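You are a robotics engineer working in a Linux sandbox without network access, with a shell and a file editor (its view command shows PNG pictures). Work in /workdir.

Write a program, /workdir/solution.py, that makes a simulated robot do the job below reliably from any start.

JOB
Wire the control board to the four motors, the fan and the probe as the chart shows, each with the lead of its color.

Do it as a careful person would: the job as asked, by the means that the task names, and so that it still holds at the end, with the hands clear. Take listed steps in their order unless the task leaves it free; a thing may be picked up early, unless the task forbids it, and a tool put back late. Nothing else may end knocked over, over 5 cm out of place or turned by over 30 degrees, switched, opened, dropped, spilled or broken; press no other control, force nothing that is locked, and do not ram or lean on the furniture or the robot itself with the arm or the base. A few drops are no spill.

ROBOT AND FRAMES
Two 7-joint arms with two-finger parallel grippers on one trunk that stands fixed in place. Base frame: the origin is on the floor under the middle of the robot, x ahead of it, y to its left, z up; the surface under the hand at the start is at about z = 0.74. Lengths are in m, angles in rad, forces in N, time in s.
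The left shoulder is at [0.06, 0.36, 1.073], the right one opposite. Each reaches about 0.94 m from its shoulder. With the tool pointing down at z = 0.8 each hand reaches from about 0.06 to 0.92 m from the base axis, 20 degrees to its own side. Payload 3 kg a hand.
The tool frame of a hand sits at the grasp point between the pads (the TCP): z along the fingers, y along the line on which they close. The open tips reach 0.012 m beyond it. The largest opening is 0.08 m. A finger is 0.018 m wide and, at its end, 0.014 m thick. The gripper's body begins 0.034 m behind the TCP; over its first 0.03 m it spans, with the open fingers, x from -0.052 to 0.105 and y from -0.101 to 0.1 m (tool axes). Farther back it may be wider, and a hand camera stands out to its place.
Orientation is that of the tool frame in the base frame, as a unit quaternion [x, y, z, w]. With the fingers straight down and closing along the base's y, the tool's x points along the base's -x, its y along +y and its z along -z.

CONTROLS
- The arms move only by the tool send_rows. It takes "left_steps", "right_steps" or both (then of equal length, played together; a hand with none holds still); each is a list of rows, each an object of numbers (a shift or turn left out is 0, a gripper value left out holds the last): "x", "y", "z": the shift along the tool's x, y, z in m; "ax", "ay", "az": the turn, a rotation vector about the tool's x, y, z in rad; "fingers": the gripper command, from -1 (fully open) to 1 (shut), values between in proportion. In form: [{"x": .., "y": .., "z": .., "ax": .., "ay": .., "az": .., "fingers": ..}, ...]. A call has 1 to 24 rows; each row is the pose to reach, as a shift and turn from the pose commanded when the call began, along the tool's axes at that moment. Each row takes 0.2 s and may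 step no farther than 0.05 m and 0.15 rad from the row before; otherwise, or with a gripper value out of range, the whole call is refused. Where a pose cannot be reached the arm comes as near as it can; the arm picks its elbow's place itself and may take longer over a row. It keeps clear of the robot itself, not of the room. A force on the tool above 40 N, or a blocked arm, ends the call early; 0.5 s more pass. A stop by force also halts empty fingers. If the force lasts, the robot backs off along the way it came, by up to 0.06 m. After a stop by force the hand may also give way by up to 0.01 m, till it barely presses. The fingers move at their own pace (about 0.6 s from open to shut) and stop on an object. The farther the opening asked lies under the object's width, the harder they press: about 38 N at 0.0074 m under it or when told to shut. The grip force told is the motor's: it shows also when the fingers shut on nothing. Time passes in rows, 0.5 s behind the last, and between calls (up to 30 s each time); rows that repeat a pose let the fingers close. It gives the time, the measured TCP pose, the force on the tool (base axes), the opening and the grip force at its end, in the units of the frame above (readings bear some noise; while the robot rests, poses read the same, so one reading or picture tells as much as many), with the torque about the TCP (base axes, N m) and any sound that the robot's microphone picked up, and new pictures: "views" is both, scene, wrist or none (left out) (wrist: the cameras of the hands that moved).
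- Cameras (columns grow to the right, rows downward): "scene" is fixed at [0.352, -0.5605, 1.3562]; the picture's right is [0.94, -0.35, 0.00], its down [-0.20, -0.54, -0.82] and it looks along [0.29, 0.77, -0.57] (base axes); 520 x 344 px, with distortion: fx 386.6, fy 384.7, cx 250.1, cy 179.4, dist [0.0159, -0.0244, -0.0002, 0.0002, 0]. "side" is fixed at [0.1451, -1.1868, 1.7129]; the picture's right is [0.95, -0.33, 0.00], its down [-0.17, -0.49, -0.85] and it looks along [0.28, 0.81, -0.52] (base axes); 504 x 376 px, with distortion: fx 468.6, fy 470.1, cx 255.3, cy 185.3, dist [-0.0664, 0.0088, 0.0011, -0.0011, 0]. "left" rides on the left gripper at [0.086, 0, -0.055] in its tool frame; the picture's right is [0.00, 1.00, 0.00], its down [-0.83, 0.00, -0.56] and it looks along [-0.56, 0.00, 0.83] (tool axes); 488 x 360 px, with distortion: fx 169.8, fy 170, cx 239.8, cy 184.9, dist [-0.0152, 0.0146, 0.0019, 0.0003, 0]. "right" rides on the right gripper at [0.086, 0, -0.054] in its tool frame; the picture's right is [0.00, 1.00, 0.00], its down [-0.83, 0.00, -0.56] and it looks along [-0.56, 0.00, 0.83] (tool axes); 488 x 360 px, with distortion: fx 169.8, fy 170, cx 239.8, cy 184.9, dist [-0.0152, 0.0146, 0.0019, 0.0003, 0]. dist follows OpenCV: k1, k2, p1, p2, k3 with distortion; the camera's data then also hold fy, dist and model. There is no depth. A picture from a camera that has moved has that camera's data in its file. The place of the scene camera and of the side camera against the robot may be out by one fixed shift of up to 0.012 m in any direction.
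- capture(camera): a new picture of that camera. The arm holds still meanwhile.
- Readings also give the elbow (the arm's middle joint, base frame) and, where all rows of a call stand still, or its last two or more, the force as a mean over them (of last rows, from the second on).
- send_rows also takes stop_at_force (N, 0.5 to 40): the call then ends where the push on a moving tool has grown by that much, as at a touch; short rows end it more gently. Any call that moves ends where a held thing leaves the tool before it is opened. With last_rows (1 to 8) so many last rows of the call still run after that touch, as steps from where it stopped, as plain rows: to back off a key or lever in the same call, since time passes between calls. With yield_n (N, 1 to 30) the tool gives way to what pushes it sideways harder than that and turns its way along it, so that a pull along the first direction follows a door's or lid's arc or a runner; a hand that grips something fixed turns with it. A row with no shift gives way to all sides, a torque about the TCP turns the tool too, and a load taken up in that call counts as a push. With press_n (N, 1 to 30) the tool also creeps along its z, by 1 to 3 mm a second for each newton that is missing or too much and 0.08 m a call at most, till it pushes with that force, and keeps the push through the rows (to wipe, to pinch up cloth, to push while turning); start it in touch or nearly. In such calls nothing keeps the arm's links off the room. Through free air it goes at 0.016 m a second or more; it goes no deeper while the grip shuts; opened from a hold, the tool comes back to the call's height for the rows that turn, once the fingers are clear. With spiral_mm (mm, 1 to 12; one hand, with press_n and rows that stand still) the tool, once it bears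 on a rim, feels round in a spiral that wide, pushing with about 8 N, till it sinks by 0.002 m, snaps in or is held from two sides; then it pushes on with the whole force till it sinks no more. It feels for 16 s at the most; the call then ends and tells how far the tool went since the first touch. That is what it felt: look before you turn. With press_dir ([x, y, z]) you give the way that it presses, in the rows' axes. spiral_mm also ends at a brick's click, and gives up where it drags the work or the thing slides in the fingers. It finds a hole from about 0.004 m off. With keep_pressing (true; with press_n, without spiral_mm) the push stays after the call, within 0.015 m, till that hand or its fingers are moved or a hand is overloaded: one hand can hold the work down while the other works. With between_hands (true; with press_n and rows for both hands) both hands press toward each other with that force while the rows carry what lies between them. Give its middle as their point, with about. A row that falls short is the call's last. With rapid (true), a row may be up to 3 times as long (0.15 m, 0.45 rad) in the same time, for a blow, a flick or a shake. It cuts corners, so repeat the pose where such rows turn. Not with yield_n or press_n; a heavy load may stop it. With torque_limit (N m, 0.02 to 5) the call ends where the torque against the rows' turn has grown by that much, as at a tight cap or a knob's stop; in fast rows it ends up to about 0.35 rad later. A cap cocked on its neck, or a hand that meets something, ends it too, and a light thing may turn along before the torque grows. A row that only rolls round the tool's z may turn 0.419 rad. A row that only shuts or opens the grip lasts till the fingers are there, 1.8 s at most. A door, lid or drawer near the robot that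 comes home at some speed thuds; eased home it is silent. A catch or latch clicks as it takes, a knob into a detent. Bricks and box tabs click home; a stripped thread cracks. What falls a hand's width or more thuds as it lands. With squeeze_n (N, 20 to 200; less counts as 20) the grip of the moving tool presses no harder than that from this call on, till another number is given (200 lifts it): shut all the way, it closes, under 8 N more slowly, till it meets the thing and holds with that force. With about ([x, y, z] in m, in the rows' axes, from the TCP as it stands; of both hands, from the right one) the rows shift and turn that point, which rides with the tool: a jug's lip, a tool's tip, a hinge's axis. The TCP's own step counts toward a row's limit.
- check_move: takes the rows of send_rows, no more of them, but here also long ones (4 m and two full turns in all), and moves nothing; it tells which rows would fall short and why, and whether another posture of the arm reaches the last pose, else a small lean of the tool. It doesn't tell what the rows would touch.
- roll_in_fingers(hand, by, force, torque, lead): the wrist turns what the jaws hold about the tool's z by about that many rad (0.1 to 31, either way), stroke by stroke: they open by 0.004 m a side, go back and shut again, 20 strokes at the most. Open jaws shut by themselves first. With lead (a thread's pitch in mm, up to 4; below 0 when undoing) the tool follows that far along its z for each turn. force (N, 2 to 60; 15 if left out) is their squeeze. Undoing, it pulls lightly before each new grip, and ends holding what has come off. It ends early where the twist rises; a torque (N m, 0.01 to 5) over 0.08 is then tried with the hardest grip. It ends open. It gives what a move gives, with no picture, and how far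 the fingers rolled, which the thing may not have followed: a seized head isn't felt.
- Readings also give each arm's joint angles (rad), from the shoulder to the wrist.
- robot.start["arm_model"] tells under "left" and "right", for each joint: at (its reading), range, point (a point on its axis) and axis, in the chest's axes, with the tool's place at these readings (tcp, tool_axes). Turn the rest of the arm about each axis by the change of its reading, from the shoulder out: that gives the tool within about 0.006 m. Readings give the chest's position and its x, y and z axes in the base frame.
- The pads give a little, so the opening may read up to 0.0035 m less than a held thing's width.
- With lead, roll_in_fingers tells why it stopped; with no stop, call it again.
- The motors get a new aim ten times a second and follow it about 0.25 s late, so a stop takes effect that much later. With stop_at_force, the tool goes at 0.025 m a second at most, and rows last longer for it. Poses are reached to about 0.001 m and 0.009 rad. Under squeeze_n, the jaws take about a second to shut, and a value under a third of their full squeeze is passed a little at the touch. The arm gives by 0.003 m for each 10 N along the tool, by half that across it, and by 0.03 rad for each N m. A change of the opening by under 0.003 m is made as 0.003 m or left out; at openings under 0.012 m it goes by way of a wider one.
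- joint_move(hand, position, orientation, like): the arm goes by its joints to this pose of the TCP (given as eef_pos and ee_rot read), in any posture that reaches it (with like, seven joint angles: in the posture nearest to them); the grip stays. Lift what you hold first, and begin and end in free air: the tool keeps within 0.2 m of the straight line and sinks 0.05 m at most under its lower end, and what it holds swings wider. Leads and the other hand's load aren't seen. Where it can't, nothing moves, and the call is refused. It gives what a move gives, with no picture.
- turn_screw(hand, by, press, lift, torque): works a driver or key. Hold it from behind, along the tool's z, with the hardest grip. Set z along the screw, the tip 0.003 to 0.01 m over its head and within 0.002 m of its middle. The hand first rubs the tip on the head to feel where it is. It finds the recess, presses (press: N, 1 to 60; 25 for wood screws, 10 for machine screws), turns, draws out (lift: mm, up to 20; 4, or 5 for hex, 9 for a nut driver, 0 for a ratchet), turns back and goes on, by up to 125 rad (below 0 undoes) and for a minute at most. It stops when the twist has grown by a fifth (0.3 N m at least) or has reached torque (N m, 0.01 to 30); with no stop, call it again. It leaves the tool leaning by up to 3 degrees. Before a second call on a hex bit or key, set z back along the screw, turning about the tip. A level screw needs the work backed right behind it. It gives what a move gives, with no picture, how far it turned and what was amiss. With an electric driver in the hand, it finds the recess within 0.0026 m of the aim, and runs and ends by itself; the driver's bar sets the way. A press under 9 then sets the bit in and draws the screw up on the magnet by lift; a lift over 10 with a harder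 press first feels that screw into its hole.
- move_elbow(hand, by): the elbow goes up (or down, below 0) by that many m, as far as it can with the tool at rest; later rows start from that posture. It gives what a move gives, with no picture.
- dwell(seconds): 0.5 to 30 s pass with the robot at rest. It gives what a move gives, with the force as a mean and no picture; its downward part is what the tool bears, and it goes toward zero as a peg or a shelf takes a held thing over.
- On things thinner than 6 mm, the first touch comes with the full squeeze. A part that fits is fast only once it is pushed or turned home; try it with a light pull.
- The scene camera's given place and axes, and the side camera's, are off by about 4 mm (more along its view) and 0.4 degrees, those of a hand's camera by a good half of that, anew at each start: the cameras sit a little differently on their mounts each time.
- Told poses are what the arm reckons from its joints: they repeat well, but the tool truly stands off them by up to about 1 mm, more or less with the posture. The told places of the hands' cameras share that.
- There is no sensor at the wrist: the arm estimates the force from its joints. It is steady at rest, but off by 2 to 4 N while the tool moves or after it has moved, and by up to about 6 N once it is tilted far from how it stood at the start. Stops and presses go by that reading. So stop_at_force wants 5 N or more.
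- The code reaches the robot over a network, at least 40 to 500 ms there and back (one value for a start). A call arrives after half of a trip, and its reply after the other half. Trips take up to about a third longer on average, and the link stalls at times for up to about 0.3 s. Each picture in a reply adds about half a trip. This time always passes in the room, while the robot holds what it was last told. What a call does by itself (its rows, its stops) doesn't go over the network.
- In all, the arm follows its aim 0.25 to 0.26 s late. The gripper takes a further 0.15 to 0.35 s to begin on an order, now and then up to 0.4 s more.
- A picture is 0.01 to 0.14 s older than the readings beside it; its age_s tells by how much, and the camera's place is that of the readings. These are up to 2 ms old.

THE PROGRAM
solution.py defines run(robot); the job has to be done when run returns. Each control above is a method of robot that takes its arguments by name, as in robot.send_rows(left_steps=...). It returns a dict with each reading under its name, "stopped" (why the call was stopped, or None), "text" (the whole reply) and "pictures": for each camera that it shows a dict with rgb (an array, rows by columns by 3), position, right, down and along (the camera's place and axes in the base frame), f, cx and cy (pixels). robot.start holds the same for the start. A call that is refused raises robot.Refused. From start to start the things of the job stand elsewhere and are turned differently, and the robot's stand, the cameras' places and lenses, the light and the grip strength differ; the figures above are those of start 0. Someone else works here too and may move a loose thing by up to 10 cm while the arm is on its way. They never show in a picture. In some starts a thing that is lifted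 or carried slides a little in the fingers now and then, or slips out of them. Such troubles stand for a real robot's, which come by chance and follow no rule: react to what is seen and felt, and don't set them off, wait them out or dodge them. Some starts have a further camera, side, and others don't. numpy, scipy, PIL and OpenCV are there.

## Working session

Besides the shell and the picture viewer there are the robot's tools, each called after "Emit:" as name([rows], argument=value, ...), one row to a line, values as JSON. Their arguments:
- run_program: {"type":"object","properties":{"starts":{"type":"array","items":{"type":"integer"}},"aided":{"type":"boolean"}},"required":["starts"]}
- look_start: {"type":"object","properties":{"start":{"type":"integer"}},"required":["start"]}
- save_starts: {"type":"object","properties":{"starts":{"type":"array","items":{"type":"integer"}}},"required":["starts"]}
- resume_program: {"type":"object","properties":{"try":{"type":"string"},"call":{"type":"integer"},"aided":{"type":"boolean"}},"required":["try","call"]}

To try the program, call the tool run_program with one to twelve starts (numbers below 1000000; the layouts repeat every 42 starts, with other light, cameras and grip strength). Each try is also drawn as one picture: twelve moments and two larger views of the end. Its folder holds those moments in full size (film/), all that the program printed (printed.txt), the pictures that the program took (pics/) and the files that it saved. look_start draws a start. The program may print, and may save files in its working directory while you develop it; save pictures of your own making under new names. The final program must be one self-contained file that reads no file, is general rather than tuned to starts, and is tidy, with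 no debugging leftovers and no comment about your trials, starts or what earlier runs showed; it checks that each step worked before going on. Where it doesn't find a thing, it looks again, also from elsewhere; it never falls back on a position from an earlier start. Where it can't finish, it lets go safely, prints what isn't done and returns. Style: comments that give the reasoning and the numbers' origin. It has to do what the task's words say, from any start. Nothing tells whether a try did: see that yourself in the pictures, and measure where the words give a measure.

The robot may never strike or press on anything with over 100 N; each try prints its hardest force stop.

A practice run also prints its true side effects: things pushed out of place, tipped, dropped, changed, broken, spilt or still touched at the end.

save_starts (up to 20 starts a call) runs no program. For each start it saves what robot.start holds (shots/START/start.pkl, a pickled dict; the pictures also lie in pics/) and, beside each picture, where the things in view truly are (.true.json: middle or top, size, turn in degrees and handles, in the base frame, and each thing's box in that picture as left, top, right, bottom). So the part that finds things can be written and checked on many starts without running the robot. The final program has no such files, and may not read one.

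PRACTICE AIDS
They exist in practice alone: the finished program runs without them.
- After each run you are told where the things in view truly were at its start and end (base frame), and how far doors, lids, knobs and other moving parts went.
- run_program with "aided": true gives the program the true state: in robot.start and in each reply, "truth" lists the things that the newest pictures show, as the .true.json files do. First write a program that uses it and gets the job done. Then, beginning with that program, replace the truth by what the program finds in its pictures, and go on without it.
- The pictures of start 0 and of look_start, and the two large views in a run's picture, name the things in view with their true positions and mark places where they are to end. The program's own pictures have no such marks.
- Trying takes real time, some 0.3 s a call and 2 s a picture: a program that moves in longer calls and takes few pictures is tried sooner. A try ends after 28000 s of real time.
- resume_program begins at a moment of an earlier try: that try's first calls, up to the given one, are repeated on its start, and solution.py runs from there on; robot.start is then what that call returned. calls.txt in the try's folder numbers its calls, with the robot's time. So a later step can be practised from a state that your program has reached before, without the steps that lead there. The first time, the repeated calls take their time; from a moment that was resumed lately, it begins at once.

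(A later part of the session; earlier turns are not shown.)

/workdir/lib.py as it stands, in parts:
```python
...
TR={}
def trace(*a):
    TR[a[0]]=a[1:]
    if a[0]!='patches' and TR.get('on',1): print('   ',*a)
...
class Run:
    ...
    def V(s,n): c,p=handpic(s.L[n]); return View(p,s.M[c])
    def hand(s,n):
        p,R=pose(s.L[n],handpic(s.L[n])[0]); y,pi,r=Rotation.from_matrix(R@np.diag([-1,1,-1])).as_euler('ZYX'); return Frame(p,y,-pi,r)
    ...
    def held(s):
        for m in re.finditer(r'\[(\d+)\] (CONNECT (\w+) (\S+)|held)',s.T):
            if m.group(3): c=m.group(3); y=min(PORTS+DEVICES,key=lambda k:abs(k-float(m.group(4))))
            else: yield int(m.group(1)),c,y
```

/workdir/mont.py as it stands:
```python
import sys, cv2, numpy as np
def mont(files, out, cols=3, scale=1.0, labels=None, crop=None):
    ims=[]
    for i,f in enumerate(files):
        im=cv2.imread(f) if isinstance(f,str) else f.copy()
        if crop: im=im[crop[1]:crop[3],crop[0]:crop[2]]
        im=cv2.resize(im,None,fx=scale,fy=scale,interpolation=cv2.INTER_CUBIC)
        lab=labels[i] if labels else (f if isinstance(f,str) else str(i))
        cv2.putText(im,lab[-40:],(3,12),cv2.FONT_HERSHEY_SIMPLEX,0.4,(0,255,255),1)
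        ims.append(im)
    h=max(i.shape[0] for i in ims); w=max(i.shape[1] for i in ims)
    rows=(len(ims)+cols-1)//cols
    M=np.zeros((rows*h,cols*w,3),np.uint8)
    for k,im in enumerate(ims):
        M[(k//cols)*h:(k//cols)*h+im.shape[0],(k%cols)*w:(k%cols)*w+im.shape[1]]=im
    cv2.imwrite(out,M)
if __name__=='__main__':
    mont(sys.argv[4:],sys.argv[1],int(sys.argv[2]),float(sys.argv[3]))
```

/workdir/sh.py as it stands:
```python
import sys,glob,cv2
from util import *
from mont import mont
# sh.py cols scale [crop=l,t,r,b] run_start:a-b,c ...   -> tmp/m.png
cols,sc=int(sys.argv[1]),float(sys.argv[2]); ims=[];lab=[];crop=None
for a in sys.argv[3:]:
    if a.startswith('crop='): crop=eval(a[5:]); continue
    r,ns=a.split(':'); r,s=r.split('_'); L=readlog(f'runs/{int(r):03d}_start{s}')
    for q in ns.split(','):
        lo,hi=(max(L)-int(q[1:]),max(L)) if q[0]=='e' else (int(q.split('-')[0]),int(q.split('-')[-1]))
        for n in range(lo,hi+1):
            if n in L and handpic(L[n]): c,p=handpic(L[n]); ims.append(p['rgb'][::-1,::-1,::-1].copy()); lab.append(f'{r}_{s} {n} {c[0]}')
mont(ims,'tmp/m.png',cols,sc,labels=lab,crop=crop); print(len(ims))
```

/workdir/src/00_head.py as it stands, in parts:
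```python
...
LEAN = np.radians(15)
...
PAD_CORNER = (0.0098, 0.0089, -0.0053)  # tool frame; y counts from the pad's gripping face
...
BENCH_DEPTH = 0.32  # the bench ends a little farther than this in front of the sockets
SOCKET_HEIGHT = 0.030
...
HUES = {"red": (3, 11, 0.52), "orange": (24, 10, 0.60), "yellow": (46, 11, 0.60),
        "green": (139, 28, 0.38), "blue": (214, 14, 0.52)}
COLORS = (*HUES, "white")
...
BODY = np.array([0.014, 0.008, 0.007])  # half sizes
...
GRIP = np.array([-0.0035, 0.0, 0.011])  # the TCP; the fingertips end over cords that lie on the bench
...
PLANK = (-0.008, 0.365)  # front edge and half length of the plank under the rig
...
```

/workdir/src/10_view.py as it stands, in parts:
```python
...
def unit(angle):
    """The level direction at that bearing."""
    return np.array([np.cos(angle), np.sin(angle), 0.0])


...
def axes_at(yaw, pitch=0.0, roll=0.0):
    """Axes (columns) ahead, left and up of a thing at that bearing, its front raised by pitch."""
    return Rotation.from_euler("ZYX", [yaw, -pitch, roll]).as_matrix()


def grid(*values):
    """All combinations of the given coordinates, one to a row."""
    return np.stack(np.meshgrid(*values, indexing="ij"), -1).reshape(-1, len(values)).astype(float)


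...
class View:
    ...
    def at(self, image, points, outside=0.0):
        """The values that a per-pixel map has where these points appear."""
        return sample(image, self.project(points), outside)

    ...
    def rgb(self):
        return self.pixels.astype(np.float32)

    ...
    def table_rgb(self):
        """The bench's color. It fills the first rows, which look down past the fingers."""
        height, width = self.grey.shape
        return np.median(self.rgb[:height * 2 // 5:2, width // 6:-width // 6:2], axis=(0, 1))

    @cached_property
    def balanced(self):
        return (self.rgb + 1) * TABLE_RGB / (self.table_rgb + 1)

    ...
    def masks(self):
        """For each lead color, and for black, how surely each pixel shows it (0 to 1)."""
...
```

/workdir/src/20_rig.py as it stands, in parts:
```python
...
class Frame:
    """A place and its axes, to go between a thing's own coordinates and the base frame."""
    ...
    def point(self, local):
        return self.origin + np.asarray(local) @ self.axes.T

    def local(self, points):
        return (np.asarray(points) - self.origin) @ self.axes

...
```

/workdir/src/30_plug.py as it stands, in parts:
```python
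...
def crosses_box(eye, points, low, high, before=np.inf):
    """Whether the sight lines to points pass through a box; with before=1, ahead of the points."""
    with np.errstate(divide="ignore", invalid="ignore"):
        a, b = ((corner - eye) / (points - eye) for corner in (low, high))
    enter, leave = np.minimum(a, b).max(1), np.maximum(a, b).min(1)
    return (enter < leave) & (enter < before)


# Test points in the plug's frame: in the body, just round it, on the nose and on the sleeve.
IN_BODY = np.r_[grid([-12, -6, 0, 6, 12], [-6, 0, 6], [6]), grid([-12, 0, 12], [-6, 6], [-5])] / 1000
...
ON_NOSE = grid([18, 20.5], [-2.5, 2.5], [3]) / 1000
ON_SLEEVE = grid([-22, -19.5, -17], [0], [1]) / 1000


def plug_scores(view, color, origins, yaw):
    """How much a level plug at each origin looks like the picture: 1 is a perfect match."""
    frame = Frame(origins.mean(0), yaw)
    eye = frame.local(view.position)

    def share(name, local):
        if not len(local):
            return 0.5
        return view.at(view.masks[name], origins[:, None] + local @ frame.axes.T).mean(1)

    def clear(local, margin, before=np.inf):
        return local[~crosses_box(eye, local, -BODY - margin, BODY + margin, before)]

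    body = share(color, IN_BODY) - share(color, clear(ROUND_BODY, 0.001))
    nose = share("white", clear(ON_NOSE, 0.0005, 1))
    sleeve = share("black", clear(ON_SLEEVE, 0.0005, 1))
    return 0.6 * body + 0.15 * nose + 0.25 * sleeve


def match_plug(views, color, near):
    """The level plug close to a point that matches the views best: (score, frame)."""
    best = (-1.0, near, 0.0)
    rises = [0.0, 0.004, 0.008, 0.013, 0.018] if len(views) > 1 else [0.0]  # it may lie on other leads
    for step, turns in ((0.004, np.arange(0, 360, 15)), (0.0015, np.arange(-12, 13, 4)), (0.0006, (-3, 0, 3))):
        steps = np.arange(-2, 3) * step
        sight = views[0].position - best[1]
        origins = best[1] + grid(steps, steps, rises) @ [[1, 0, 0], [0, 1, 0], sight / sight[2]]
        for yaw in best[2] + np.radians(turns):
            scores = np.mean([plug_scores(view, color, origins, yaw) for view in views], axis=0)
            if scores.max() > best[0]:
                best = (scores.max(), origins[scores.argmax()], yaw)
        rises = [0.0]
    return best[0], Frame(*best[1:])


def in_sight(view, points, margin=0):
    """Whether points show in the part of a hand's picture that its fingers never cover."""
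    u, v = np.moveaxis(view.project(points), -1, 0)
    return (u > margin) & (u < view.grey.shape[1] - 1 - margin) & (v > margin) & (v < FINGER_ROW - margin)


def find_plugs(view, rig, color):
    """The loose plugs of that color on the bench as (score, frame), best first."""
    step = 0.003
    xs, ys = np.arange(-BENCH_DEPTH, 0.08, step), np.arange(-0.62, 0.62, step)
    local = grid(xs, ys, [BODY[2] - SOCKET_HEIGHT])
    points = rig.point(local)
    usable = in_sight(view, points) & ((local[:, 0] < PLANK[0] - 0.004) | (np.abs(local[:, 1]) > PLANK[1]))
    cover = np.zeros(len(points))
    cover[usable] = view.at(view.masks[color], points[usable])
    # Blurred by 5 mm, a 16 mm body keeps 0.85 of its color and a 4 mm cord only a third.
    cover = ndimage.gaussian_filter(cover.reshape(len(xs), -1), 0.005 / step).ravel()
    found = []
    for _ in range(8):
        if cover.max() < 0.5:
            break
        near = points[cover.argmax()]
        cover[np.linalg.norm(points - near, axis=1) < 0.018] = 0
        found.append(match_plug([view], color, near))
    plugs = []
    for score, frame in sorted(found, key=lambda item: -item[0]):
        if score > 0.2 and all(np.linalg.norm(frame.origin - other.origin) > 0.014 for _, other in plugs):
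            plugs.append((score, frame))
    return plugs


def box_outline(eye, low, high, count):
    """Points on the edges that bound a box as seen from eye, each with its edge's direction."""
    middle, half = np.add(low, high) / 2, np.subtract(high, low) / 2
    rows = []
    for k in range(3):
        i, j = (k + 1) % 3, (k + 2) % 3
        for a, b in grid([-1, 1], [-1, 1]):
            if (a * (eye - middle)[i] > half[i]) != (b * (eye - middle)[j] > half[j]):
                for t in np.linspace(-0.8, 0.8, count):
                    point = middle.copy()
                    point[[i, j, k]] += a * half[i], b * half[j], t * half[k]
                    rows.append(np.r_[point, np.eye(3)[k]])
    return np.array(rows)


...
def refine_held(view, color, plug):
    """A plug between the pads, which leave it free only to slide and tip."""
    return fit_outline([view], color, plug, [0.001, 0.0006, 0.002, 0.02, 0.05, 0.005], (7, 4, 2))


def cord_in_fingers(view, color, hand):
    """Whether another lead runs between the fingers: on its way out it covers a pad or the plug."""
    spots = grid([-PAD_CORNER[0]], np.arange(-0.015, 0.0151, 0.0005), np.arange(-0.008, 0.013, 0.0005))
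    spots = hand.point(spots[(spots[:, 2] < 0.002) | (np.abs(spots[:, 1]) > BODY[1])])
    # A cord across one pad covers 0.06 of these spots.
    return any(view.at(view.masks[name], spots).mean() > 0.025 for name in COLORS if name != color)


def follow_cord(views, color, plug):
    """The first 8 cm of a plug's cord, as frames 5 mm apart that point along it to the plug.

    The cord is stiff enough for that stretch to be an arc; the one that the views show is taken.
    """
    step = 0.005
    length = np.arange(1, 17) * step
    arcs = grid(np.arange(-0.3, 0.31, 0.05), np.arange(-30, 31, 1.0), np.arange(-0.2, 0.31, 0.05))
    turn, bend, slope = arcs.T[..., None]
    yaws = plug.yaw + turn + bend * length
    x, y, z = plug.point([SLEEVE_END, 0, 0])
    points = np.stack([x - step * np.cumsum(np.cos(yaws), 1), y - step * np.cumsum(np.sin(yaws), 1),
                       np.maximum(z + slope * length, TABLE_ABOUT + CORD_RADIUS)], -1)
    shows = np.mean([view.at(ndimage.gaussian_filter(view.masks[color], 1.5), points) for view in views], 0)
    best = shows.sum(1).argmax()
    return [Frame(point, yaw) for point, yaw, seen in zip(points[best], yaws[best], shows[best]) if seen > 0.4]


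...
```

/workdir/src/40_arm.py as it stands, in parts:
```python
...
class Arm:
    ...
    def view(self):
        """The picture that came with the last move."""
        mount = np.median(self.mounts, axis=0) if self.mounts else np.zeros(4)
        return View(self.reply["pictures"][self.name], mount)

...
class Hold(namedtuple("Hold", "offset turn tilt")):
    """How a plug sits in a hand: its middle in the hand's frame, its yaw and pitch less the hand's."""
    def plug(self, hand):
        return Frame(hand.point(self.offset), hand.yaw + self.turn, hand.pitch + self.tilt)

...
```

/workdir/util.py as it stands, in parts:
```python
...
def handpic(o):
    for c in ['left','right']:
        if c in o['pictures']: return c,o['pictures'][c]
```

View /workdir/tmp/m.png

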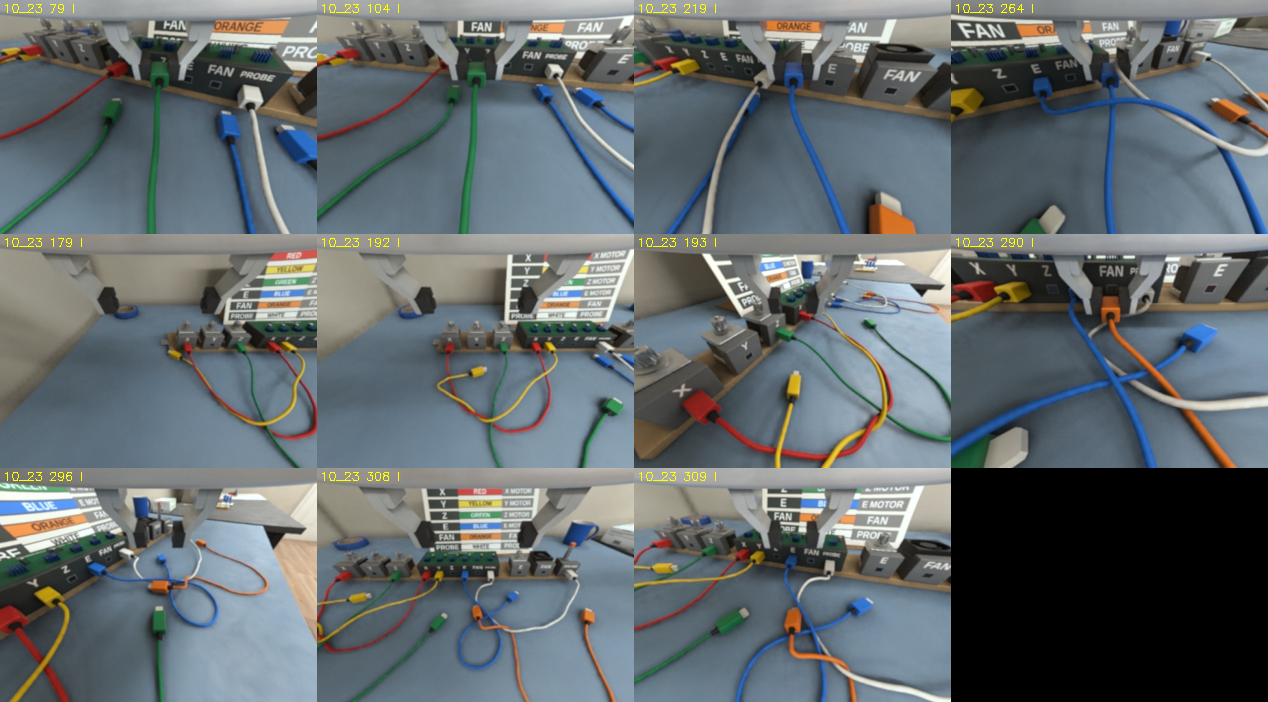

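```bash
cd /workdir
cat > tr2.sh <<'E'
python tr.py "$@" all | sed 's/socket \[[^]]*\]//; s/held \[[^]]*\]/held/; s/push [0-9]* T \[[^]]*\]/OK/; s/another cord is caught between the fingers/CAUGHT/; s/lying [a-z]* //; s/SNAG [a-z]* /!/' | grep -v '^rig' | grep -E '==|put|!|stopped|reach|gap|RESULT|push|SNAG' | cut -c1-${W:-230}
E
bash tr2.sh 10_2 10_5 10_8 10_12 10_13 10_15 10_26 10_30 10_35
```

```text
== runs/010_start2
white -0.09 left | 74:[-150 -160 -22] [7 -1 -0] 0.76 0.72 | put [-133 -110 -12] 0.0383 0.13 | 80:!CAUGHT
white -0.09 left | 87:[-130 -110 -22] [6 -0 0] 0.97 0.94 | grip F 1.5 | gap 0.0024 | put [-160 -110 -12] 3.48 0.0236
white -0.32 right | 117:[-130 -230 -22] [-34 -0 2] 0.94 0.78 | 123:held [0.1 -0.1] 0.0  0.87 | put [-93 -380 -12] 0.0383 0.25 | 125:!the plug has slid in the fingers | 128:right [-0.1 0.4 0.2] [-1.4, 1.1, -1.1] 0.0231 ['heard: thu
white -0.32 right | 135:[-52 -376 -23] [-53 0 3] 0.92 0.74 | grip T 0.5 | 141:held [0.2 0.6] 0.22  0.87 | put [-92 -380 -12] 0.0383 0.24 | 143:!the plug has slid in the fingers
white -0.32 right | 153:[-81 -376 -23] [-59 -0 1] 0.94 0.83 | grip T 0.1 | 159:held [0.2 -0.1] 0.0  0.85 | put [-93 -380 -12] 0.0383 0.25 | 161:!the plug has slid in the fingers | 164:right [0.5 -0.4 -0.5] [-0.9, 1.6, -1.8] 0.0231
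RESULT 12 17 574.7
== runs/010_start5
white -0.32 right | 14:[-151 -239 -22] [-17 -1 -0] 0.97 0.96 | 20:held [-0.2 12.] 0.97  0.87 | push 16 F [2. 0. 0.5] | push 30 F [10. -0.1 -1.2] | push 30 F [10.3 0. -1.3] | 26:held [-4.8 0. -3.1] [0. 7.8] 0.79 socket [0. 0. -0.2]
orange -0.24 right | 204:[-122 -357 -23] [-70 -1 1] 0.9 0.98 | put [-153 -350 -12] -0.11 0.2 | 210:!CAUGHT | 213:right [0.1 -0. 0.1] [1.2, 0.8, -1.7] 0.0801 ['heard: thud']
RESULT 12 14 609.7
== runs/010_start8
orange -0.054 right | 140:[-69 -352 -23] [18 -2 -0] 0.91 0.98 | put [-93 -240 -12] -0.0476 0.42
yellow 0.24 left | 203:[-70 368 -22] [58 -2 0] 0.89 0.97 | grip T 0.34 | 209:held [0.6 2.1] 0.97  0.89 | push 30 F [7.2 0.2 -0.2] | OK | 216:left [-4.3 -0. 0.6] [1.8, 0.9, -1.8] 0.0232 [] | 217:left [-4.1 -0.5 0.1] [2.4, 0.0, 0.5]
RESULT 12 13 536.4
== runs/010_start12
yellow 0.054 left | 136:[-100 273 -22] [-9 -1 2] 0.88 0.94 | 143:held [0.1 4.2] 1.0  0.47 | put [-113 50 -12] 0.0689 0.17 | 145:!the socket is hidden
orange -0.24 right | 171:[-202 -342 -23] [-88 -2 1] 0.8 0.94 | put [-154 -330 -12] 0.0689 0.19 | 177:!CAUGHT | 180:right [-0.6 -0.4 -0.2] [0.4, -0.4, -1.1] 0.0232 ['heard: thud']
RESULT 12 14 512.8
== runs/010_start13
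green 0.17 left | 123:[-23 115 -23] [-17 -1 1] 0.88 0.94 | grip F 1.5 | gap 0.0024 | put [-120 149 -12] 7.37 0.21
yellow 0.054 left | 149:[-156 276 -23] [-10 -2 -0] 0.74 0.84 | 151:!the fingers came down on something
yellow 0.054 left | 162:[-154 280 -23] [-9 -2 -0] 0.78 0.82 | grip F 1.5 | gap 0.0024 | put [-160 220 -12] -1.22 0.3
orange -0.054 right | 210:[-56 -336 -23] [-19 -1 -0] 0.94 0.96 | grip T 0.25 | 212:!the fingers came down on something
orange -0.054 right | 218:[-56 -336 -23] [-19 -2 -0] 0.91 0.96 | grip F 1.5 | gap 0.0021 | put [-120 -249 -12] -1.79 0.39
RESULT 12 17 722.0
== runs/010_start15
orange -0.054 right | 171:[-26 -384 -22] [22 -2 -2] 0.93 0.93 | put [-93 -350 -12] -0.0062 0.45
RESULT 12 13 518.1
== runs/010_start26
green 0.17 left | 111:[-107 -45 -20] [-48 -13 -2] 0.69 0.92 | grip T 0.25 | 118:held [0.1 9.3] 0.81  0.94 | put [-95 170 -12] 0.0209 0.14 | 120:!the plug has slid in the fingers
green 0.018 left | 145:[-147 -44 -23] [-59 -1 0] 0.76 0.72 | put [-153 20 -12] 0.0209 0.14 | 151:!CAUGHT
green 0.018 left | 159:[-155 -32 -23] [-74 -1 -0] 0.8 0.71 | grip F 1.55 | gap 0.0027 | put [-185 29 -12] 1.17 0.14
RESULT 12 15 112.2
== runs/010_start30
white -0.09 right | 60:[-36 -262 -22] [-34 -0 -1] 0.95 0.93 | grip T 0.34 | put [-93 -230 -12] 0.19 0.27
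orange -0.054 right | 176:[-40 -371 -22] [-13 -1 -0] 0.95 0.94 | put [-93 -240 -12] 0.19 0.47
RESULT 12 14 524.8
== runs/010_start35
white -0.09 left | 104:[-39 -204 -23] [1 -1 1] 0.94 0.87 | grip F 1.5 | gap 0.0027 | put [-120 -220 -12] 3.28 0.25
orange -0.054 left | 160:[-163 -249 -22] [-164 0 1] 0.76 0.68 | put [-151 -206 -12] 115.13 0.33 | 164:left [-0.3 -5.1 -0.4] [-0.5, -1.5, -1.3] 0.0152 ['left hand out of reach, approached as far as the arm can: row 17 (row 17: join
Traceback (most recent call last): SNAG
  File "solution.py", line 1156, in run SNAG
    _run(lg) SNAG
  File "solution.py", line 1128, in run SNAG
    Job(robot).run() SNAG
  File "solution.py", line 1114, in run SNAG
    while len(self.seated) < len(self.wanted) and (choice := self.choose()): SNAG
  File "solution.py", line 906, in choose SNAG
    self.scan(np.clip(x - 0.04, -0.2, -0.13), y) SNAG
  File "solution.py", line 838, in scan SNAG
    view = self.overview = self.look(self.pose(x, y, height, lean)) SNAG
  File "solution.py", line 778, in look SNAG
    return self.take(self.arm_for(pose) or self.nearest_arm(pose)).look(pose) SNAG
  File "solution.py", line 687, in look SNAG
    self.travel(pose, gap=gap, settle=2, views="wrist") SNAG
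  File "solution.py", line 681, in travel SNAG
    self.reach(*([here.shifted(rise * UP)] if rise > 0.01 else []), pose, **options) SNAG
  File "solution.py", line 675, in reach SNAG
    raise Snag(f"the {self.name} hand fell short") SNAG
<run_path>.Snag: the left hand fell short SNAG
 SNAG
```

```bash
cd /workdir; grep -h thud runs/010*/trace.txt | cut -c1-120; grep -c thud runs/00[789]*/trace.txt | grep -v ':0'; python - <<'E'
from lib import *
for name,rng in (('10_2',range(123,133)),('10_12',range(175,183))):
    R=Run(name)
    for n in rng:
        o=R.L[n]; print(name,n,o['_name'],round(o['time'],1),R.rig.local(o['right_eef_pos'])*1000,o['right_finger_gap'],'thud' in o['text'],list(o['pictures']))
E
grep -h tuck runs/010_start{2,35}/trace.txt | cut -c1-140 | head -8; python sh.py 4 0.65 10_2:121,123,128,141 10_12:175,180,143 10_5:208 10_13:147,208 10_26:118 10_35:157
```

```text
[180]      right [-0.6 -0.4 -0.2] [0.4, -0.4, -1.1] 0.0232 ['heard: thud']
[128]      right [-0.1  0.4  0.2] [-1.4, 1.1, -1.1] 0.0231 ['heard: thud']
[164]      right [ 0.5 -0.4 -0.5] [-0.9, 1.6, -1.8] 0.0231 ['heard: thud']
[213]      right [ 0.1 -0.   0.1] [1.2, 0.8, -1.7] 0.0801 ['heard: thud']
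10_2 123 send_rows 269.1 [ -46.52 -314.17    4.4 ] 0.015 False ['right']
10_2 124 send_rows 274.7 [ -93.27 -380.63   35.8 ] 0.015 False []
10_2 125 send_rows 277.2 [ -93.37 -380.33  -12.1 ] 0.015 False []
10_2 126 send_rows 278.6 [ -93.37 -380.33  -12.1 ] 0.0231 False []
10_2 127 send_rows 280.2 [ -93.57 -380.03   57.5 ] 0.0231 False []
10_2 128 send_rows 282.4 [-158.95 -649.79  230.1 ] 0.0231 True []
10_2 129 send_rows 283.7 [-158.75 -649.49  229.9 ] 0.0231 False ['left']
10_2 130 send_rows 286.7 [-158.76 -650.19  230.2 ] 0.0231 False ['left']
10_2 131 send_rows 289.1 [-158.66 -649.99  230.3 ] 0.0231 False ['left']
10_2 132 send_rows 292.8 [-158.45 -649.69  229.9 ] 0.0231 False []
10_12 175 send_rows 446.6 [-202.91 -338.76   36.  ] 0.0152 False ['right']
10_12 176 send_rows 450.6 [-153.8  -329.82   36.6 ] 0.0152 False []
10_12 177 send_rows 453.3 [-153.7  -330.62  -11.9 ] 0.0152 False []
10_12 178 send_rows 459.3 [-153.8  -330.52  -12.2 ] 0.0232 False []
10_12 179 send_rows 461.0 [-154.3  -330.42   58.8 ] 0.0232 False []
10_12 180 send_rows 463.5 [-159.38 -650.71  230.2 ] 0.0232 True []
10_12 181 send_rows 465.1 [-159.28 -650.41  229.9 ] 0.0232 False ['left']
10_12 182 joint_move 466.5 [-159.18 -650.11  229.8 ] 0.0232 False []
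[9] tuck left 0.5 [ 78.4  56.7  -2.4 168.6 -25.1  71.4  93.9] [ 0.1  0.   0.1  0.1 -3.5 -4.1]
[98] tuck left 0.36 [ 42.1  15.9  -9.1 235.6 -19.5  38.6  50.8] [ 0.1 -0.2 -0.2  2.2  0.7  1.1]
[166] tuck left -0.43 [  8.   11.2 -23.  243.1  17.6  34.6 -30.4] [ 0.3  0.2  0.1 -0.9  0.7  3.5]
[215] tuck left -0.44 [  1.2  30.7 -38.6 215.4  43.6  49.6 -71.2] [ 0.2  0.  -0.1 -3.1 -4.7 -1.7]
[250] tuck left -0.26 [  4.5  24.6 -31.4 224.3  34.9  42.8 -55.2] [-0.4 -0.2  0.1 -0.9  3.5 -1.4]
[13] tuck left 0.54 [-11.9  21.3  -0.2 228.3   8.2  38.9 -19.4] [ 0.6  0.1  0.1 -3.2 -0.2  1.6]
10
```

View /workdir/tmp/m.png

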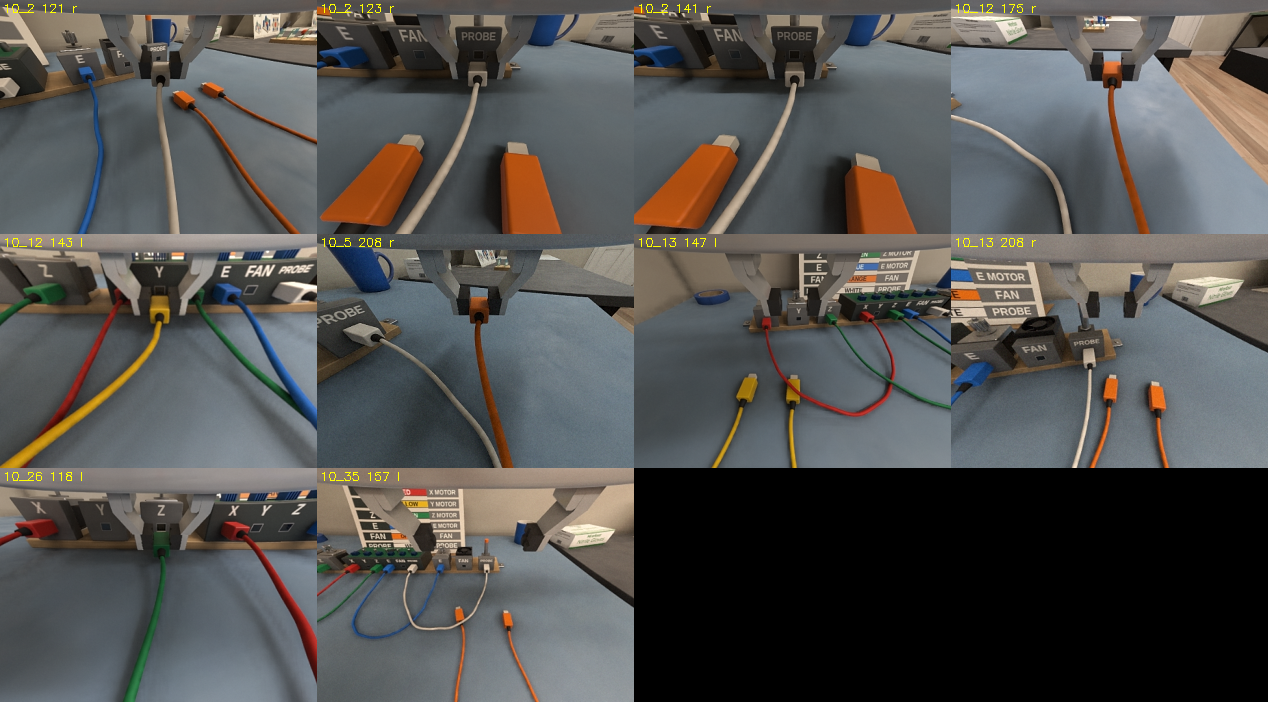

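```bash
cd /workdir
cat >> lib.py <<'E'
def color_at(R,n):
    return [m.group(2) for m in re.finditer(r'\[(\d+)\] CONNECT (\w+)',R.T) if int(m.group(1))<n][-1]
def runs(*rs): return [f"{r}_{d.split('start')[1]}" for r in rs for d in sorted(glob.glob(f'runs/{int(r):03d}_start*')) if 'rig [' in open(d+'/trace.txt').read()]
def lifts(R):
    for n,o in R.L.items():
        if n and handpic(o) and 0.0125<o[handpic(o)[0]+'_finger_gap']<0.0165 and R.hand(n).origin[2]>0.79: yield n,color_at(R,n)
from multiprocessing import Pool
def pmap(f,xs):
    with Pool() as p: return sum(p.map(f,xs),[])
E
nproc; cat > t_trap.py <<'E'
from lib import *
import sys
TR['on']=0
def one(name):
    R=Run(name); out=[]
    for n,c in (lifts(R) if name[0]=='1' else [h[:2] for h in R.held()]):
        v=R.V(n); hand=R.hand(n)
        spots = grid([-PAD_CORNER[0]], np.arange(-0.015, 0.0151, 0.0005), np.arange(-0.008, 0.013, 0.0005))
        use=((spots[:, 2] < 0.002) | (np.abs(spots[:, 1]) > BODY[1]))
        sh={k:(v.at(v.masks[k],hand.point(spots[use]))).mean() for k in COLORS if k!=c}; k=max(sh,key=sh.get)
        if sh[k]>0.012:
            f=lambda a:a.reshape(61,-1,3).transpose(1,0,2)[::-1,::-1]
            im=f(v.at(v.balanced,hand.point(spots)))[...,::-1]*130; m=f(np.repeat((v.at(v.masks[k],hand.point(spots))*use)[:,None],3,1))*255
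            out.append((sh[k],f'{name} {n} {k[0]}{sh[k]:.2f}',np.clip(np.vstack([im,m]),0,255).astype(np.uint8)))
    return out
rows=sorted(pmap(one,runs(8,10)),key=lambda r:-r[0]); print(len(rows))
rows=rows[:30]
mont([r[2] for r in rows],'tmp/m.png',10,2.1,labels=[r[1] for r in rows])
E
python t_trap.py
```

```text
2
124
```

View /workdir/tmp/m.png

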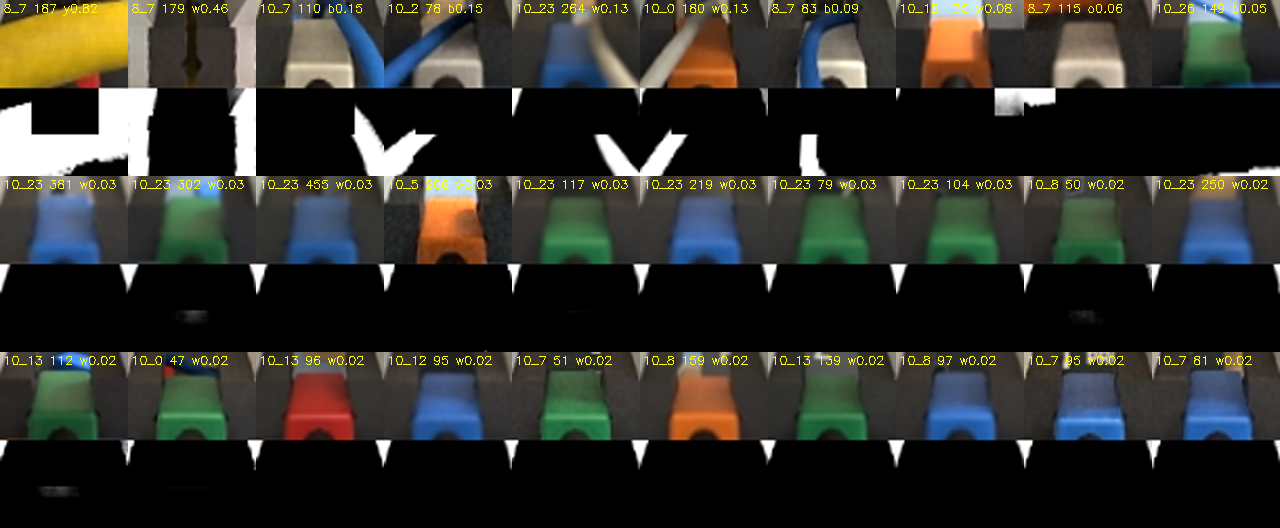

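```bash
cd /workdir; python - <<'E'
s=open('src/30_plug.py').read()
a=s.index('def cord_in_fingers'); b=s.index('def follow_cord')
s=s[:a]+'''def cord_in_fingers(view, color, hand):
    """Whether another lead runs between the fingers: on its way out it covers a pad or the plug."""
    spots = grid([-PAD_CORNER[0]], np.arange(-0.0145, 0.0146, 0.0005), np.arange(-0.007, 0.013, 0.0005))
    low = spots[:, 2] < 0.002
    for name in set(COLORS) - {color}:
        # Higher up only the pads count, and not for white, since their tops may shine.
        used = low if name == "white" else low | (np.abs(spots[:, 1]) > BODY[1])
        if view.at(view.masks[name], hand.point(spots[used])).sum() > 80:  # 5 mm of cord
            return True
    return False


'''+s[b:]
open('src/30_plug.py','w').write(s)
E
cat > t_held.py <<'E'
from lib import *
import sys
TR['on']=0
def one(name):
    R=Run(name); out=[]
    print(name,[n for n,c in lifts(R) if cord_in_fingers(R.V(n),c,R.hand(n))],end='; ')
    for n,c,y in R.held():
        if c not in('white','green'): continue
        v=R.V(n); h=R.hand(n); p=Hold(-axes_at(0,LEAN).T@GRIP,0,-LEAN).plug(h)
        g=lambda P:np.median(v.at(v.balanced,P),axis=0)
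        q,met=refine_held(v,c,p)
        out.append((c,round(met,2),name,n,g(h.point(grid([-0.0098],[-.012,.012],[-.005,0]))),g(p.point(grid([-.014],[-.006,.006],[-.002,.002]))),g(p.point(grid([-.008],[-.004,.004],[.007]))),g(p.point(grid([.008],[-.004,.004],[.007]))),g(p.point(grid([-.014],[-.008,.008],[-.012])))))
    return out
rows=sorted(pmap(one,runs(10)),key=lambda r:r[:2]); print()
for c in ('green','white'):
    r=[x for x in rows if x[0]==c]; print([float(x[1]) for x in r])
    for x in r[:5]+r[-1:]: print(*x)
E
python t_held.py
```

```text
10_13 []; 10_15 []; 10_2 [78]; 10_23 [264]; 10_7 [110]; 10_8 []; 10_0 [180]; 10_12 []; 10_26 []; 10_30 []; 10_35 []; 10_5 []; 
[0.5, 0.69, 0.69, 0.72, 0.75, 0.75, 0.75, 0.81, 0.81, 0.81, 0.81, 0.81, 0.81, 0.84, 0.84, 0.84, 0.88, 0.91, 0.91, 0.94, 0.94, 0.94, 0.94, 0.97, 0.97]
green 0.5 10_2 21 [0.36 0.35 0.34] [0.23 0.74 0.44] [0.41 0.59 0.38] [0.51 0.63 0.44] [0.48 0.5  0.53]
green 0.69 10_12 126 [0.38 0.37 0.36] [0.22 0.74 0.42] [0.41 0.69 0.44] [0.45 0.67 0.43] [0.56 0.62 0.67]
green 0.69 10_30 108 [0.4  0.4  0.38] [0.25 0.86 0.5 ] [0.44 0.74 0.44] [0.51 0.7  0.46] [0.49 0.53 0.58]
green 0.72 10_15 65 [0.38 0.36 0.34] [0.17 0.67 0.38] [0.4  0.65 0.41] [0.4  0.57 0.38] [0.55 0.6  0.64]
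green 0.75 10_23 144 [0.43 0.4  0.38] [0.21 0.75 0.43] [0.4  0.72 0.44] [0.44 0.69 0.45] [0.56 0.61 0.65]
green 0.97 10_13 114 [0.41 0.4  0.37] [0.24 0.86 0.49] [0.38 0.69 0.41] [0.4  0.66 0.39] [0.48 0.54 0.57]
[0.0, 0.0, 0.19, 0.76, 0.84, 0.94, 0.94, 0.94, 0.94, 0.94, 0.94, 0.97, 0.97, 1.0, 1.0, 1.0, 1.0, 1.0, 1.0, 1.0, 1.0, 1.0, 1.0, 1.0, 1.0, 1.0, 1.0, 1.0, 1.0]
white 0.0 10_2 123 [0.26 0.32 0.42] [1.14 1.31 1.57] [0.82 0.91 1.03] [0.83 0.92 1.03] [0.46 0.62 0.85]
white 0.0 10_2 159 [0.27 0.32 0.38] [1.17 1.3  1.43] [0.91 0.98 1.  ] [0.85 0.9  0.9 ] [0.52 0.68 0.87]
white 0.19 10_2 141 [0.27 0.3  0.35] [1.24 1.29 1.4 ] [0.98 0.99 1.01] [0.84 0.85 0.85] [0.51 0.63 0.78]
white 0.76 10_5 26 [0.39 0.39 0.36] [1.95 1.82 1.66] [0.94 0.86 0.75] [0.36 0.34 0.32] [1.34 1.34 1.27]
white 0.84 10_2 208 [0.27 0.3  0.32] [1.24 1.3  1.27] [1.03 1.04 0.95] [0.89 0.9  0.8 ] [0.53 0.65 0.73]
white 1.0 10_8 130 [0.44 0.42 0.4 ] [1.59 1.48 1.36] [1.43 1.29 1.12] [1.32 1.19 1.03] [0.55 0.59 0.62]
```

```bash
cd /workdir; python - <<'E'
s=open('src/10_view.py').read()
s=s.replace('''        return np.median(self.rgb[:height * 2 // 5:2, width // 6:-width // 6:2], axis=(0, 1))
''','''        pixels = self.rgb[:height * 2 // 5:2, width // 6:-width // 6:2].reshape(-1, 3)
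        tint = pixels / (pixels.sum(1, keepdims=True) + 1)
        off = np.linalg.norm(tint - np.median(tint, axis=0), axis=1)
        return np.median(pixels[off <= max(0.06, np.median(off))], axis=0)  # without the leads
''')
open('src/10_view.py','w').write(s)
s=open('src/00_head.py').read()
s=s.replace('"green": (139, 28, 0.38)','"green": (128, 38, 0.30)')
open('src/00_head.py','w').write(s)
E
python t_held.py | grep '^\['; python - <<'E'
from lib import *
R=Run('10_23'); v=R.V(193); print(find_plugs(v,R.rig,'yellow'))
p=Frame(np.array([0.687,0.369,0.748])-0.0045*unit(np.radians(202)),np.radians(202)); print(R.rig.local(p.origin))
ims=[]
for name,n,c in (('10_23',193,'yellow'),('10_23',430,'yellow'),('10_0',90,'blue'),('10_35',158,'orange')):
    v=Run(name).V(n); ims+=[v.pixels[::-1,::-1,::-1].copy(),np.repeat((v.masks[c][::-1,::-1,None]*255).astype(np.uint8),3,2)]
    if n==193: print(cv2.cvtColor(v.balanced[::-1,::-1][225:245:5,240:250:4].copy(),cv2.COLOR_RGB2HSV).reshape(4,-1))
mont(ims,'tmp/m.png',4,2,crop=(164,130,324,290))
E
```

```text
[0.81, 0.81, 0.88, 0.88, 0.88, 0.91, 0.91, 0.91, 0.91, 0.91, 0.94, 0.94, 0.94, 0.94, 0.94, 0.97, 0.97, 0.97, 0.97, 0.97, 0.97, 0.97, 0.97, 1.0, 1.0]
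[0.76, 0.94, 0.94, 0.94, 0.97, 0.97, 0.97, 0.97, 0.97, 0.97, 1.0, 1.0, 1.0, 1.0, 1.0, 1.0, 1.0, 1.0, 1.0, 1.0, 1.0, 1.0, 1.0, 1.0, 1.0, 1.0, 1.0, 1.0, 1.0]
[(np.float32(0.91278005), <lib.Frame object at 0x7f105036c4d0>), (np.float32(0.38015527), <lib.Frame object at 0x7f1037956b50>)]
[-0.07  0.24 -0.02]
[[45.22  0.77  1.57 45.83  0.87  1.85 45.83  0.87  1.86]
 [45.75  0.83  1.75 45.83  0.87  1.86 46.14  0.87  1.87]
 [45.98  0.87  1.8  45.83  0.87  1.86 46.28  0.87  1.89]
 [45.8   0.87  1.82 45.97  0.87  1.88 46.23  0.87  1.92]]
```

View /workdir/tmp/m.png

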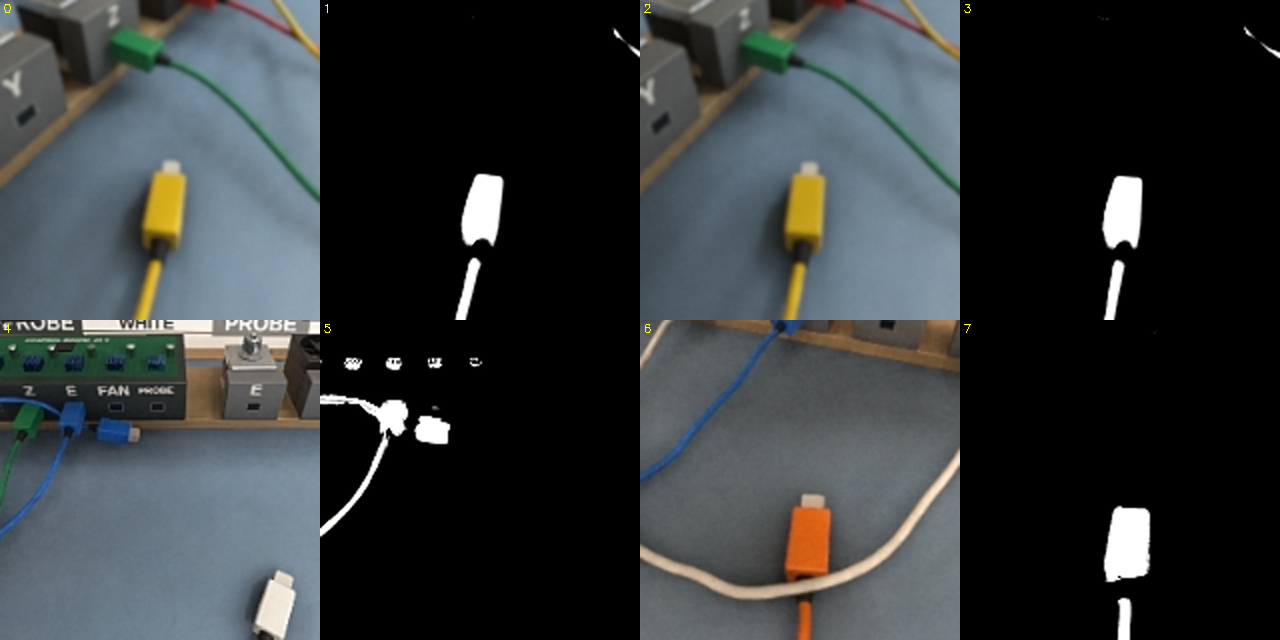

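```bash
cd /workdir; python - <<'E'
s=open('src/30_plug.py').read()
s=s.replace('''# Test points in the plug's frame: in the body, just round it, on the nose and on the sleeve.''','''# Test points in the plug's frame: in the body, just round it, on the nose, the sleeve and the cord.''')
s=s.replace('''ON_SLEEVE = grid([-22, -19.5, -17], [0], [1]) / 1000
''','''ON_SLEEVE = grid([-22, -19.5, -17], [0], [1]) / 1000
ON_CORD = grid([-34, -31, -28], [0], [-1]) / 1000
''')
s=s.replace('''    return 0.6 * body + 0.15 * nose + 0.25 * sleeve
''','''    return 0.55 * body + 0.12 * nose + 0.2 * sleeve + 0.13 * share(color, ON_CORD)
''')
a=s.index('def match_plug'); b=s.index('def in_sight')
s=s[:a]+'''def match_plug(views, color, near):
    """The level plug close to a point that matches the views best: (score, frame)."""
    def search(plug, step, turns, rises=(0.0,)):
        steps = np.arange(-2, 3) * step
        sight = views[0].position - plug.origin
        origins = plug.origin + grid(steps, steps, rises) @ [[1, 0, 0], [0, 1, 0], sight / sight[2]]
        yaws = plug.yaw + np.radians(turns)
        scores = np.mean([[plug_scores(view, color, origins, yaw) for yaw in yaws] for view in views], axis=0)
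        turn, place = np.unravel_index(scores.argmax(), scores.shape)
        return scores.max(), Frame(origins[place], yaws[turn])

    rises = (0.0, 0.004, 0.008, 0.013, 0.018) if len(views) > 1 else (0.0,)  # it may lie on other leads
    rough = search(Frame(near, 0.0), 0.004, np.arange(0, 360, 15), rises)[1]
    # The rough steps may miss the thin parts that tell front from back, so both ways are tried.
    better = search(rough, 0.0015, np.r_[-12:13:4, 168:193:4])[1]
    return search(better, 0.0006, (-3, 0, 3))


'''+s[b:]
a=s.index('def find_plugs'); b=s.index('    cover = np.zeros')
s=s[:a]+'''def find_plugs(view, rig, color, seated):
    """The loose plugs of that color on the bench as (score, frame), best first."""
    step = 0.003
    xs, ys = np.arange(-BENCH_DEPTH, 0.08, step), np.arange(-0.62, 0.62, step)
    local = grid(xs, ys, [BODY[2] - SOCKET_HEIGHT])
    points = rig.point(local)
    usable = in_sight(view, points) & ((local[:, 0] < 0) | (np.abs(local[:, 1]) > PLANK[1]))
    for plug in seated:
        usable &= ~crosses_box(plug.local(view.position), plug.local(points), -BODY - 0.002, BODY + 0.002)
'''+s[b:]
s=s.replace('''def box_outline''','''def lies_on(view, rig, upper, lower):
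    """Whether one lead crosses over another: there it cuts a gap into a straight stretch of that."""
    points = rig.point(grid(np.arange(-BENCH_DEPTH, -0.02, 0.002), np.arange(-0.5, 0.5, 0.002), [0.004 - SOCKET_HEIGHT]))
    points = points[in_sight(view, points, 20)]
    points = points[view.at(view.masks[upper], points) > 0.9]
    lines = np.array([np.outer([-19, -15, -11, -8, 8, 11, 15, 19], unit(angle)) / 1000
                      for angle in np.arange(0, np.pi, 0.1)])
    return np.sum(view.at(view.masks[lower], points[:, None, None] + lines).min(2).max(1) > 0.5)


def box_outline''')
open('src/30_plug.py','w').write(s)
E
cat > t_top.py <<'E'
from lib import *
TR['on']=0
def one(name):
    R=Run(name); out=[]
    ns=[int(n) for n in re.findall(r'\[(\d+)\] scan',R.T.split('CONNECT')[0])]
    for n in ns:
        if not handpic(R.L[n]): n-=1
        v=R.V(n); t=time.time(); r=[f'{a[0]}/{b[0]}{k}' for a,b in permutations(COLORS,2) if (k:=lies_on(v,R.rig,a,b))]; t=time.time()-t
        if r: out.append((f'{name} {n} '+' '.join(r),v.pixels[::-1,::-1,::-1][150:].copy(),t))
    return out
rows=pmap(one,runs(10)); print([r[0] for r in rows],rows[0][2]); 
d={}
for r in rows: d[r[0].split()[0]+re.sub(r'[\d_ ]','',r[0])]=r
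rows=list(d.values())[:12]
mont([r[1] for r in rows],'tmp/m.png',3,0.9,labels=[r[0] for r in rows])
E
python t_top.py
```

```text
['10_0 8 b/g3', '10_0 10 b/g3', '10_0 11 b/g3', '10_12 9 o/w1', '10_13 9 w/o1', '10_13 10 g/r1 w/o1', '10_15 8 b/g2', '10_15 10 b/g2', '10_15 12 b/g4', '10_2 8 o/w1', '10_2 11 r/y1 o/y2', '10_23 10 b/w1', '10_26 10 g/b2', '10_26 11 g/b1 w/y3', '10_26 12 g/b3', '10_30 9 w/b2', '10_30 10 w/b2', '10_35 12 o/r1 y/r2', '10_5 10 g/b4', '10_7 9 b/w4', '10_7 14 b/w1', '10_8 9 b/w3'] 2.777540445327759
```

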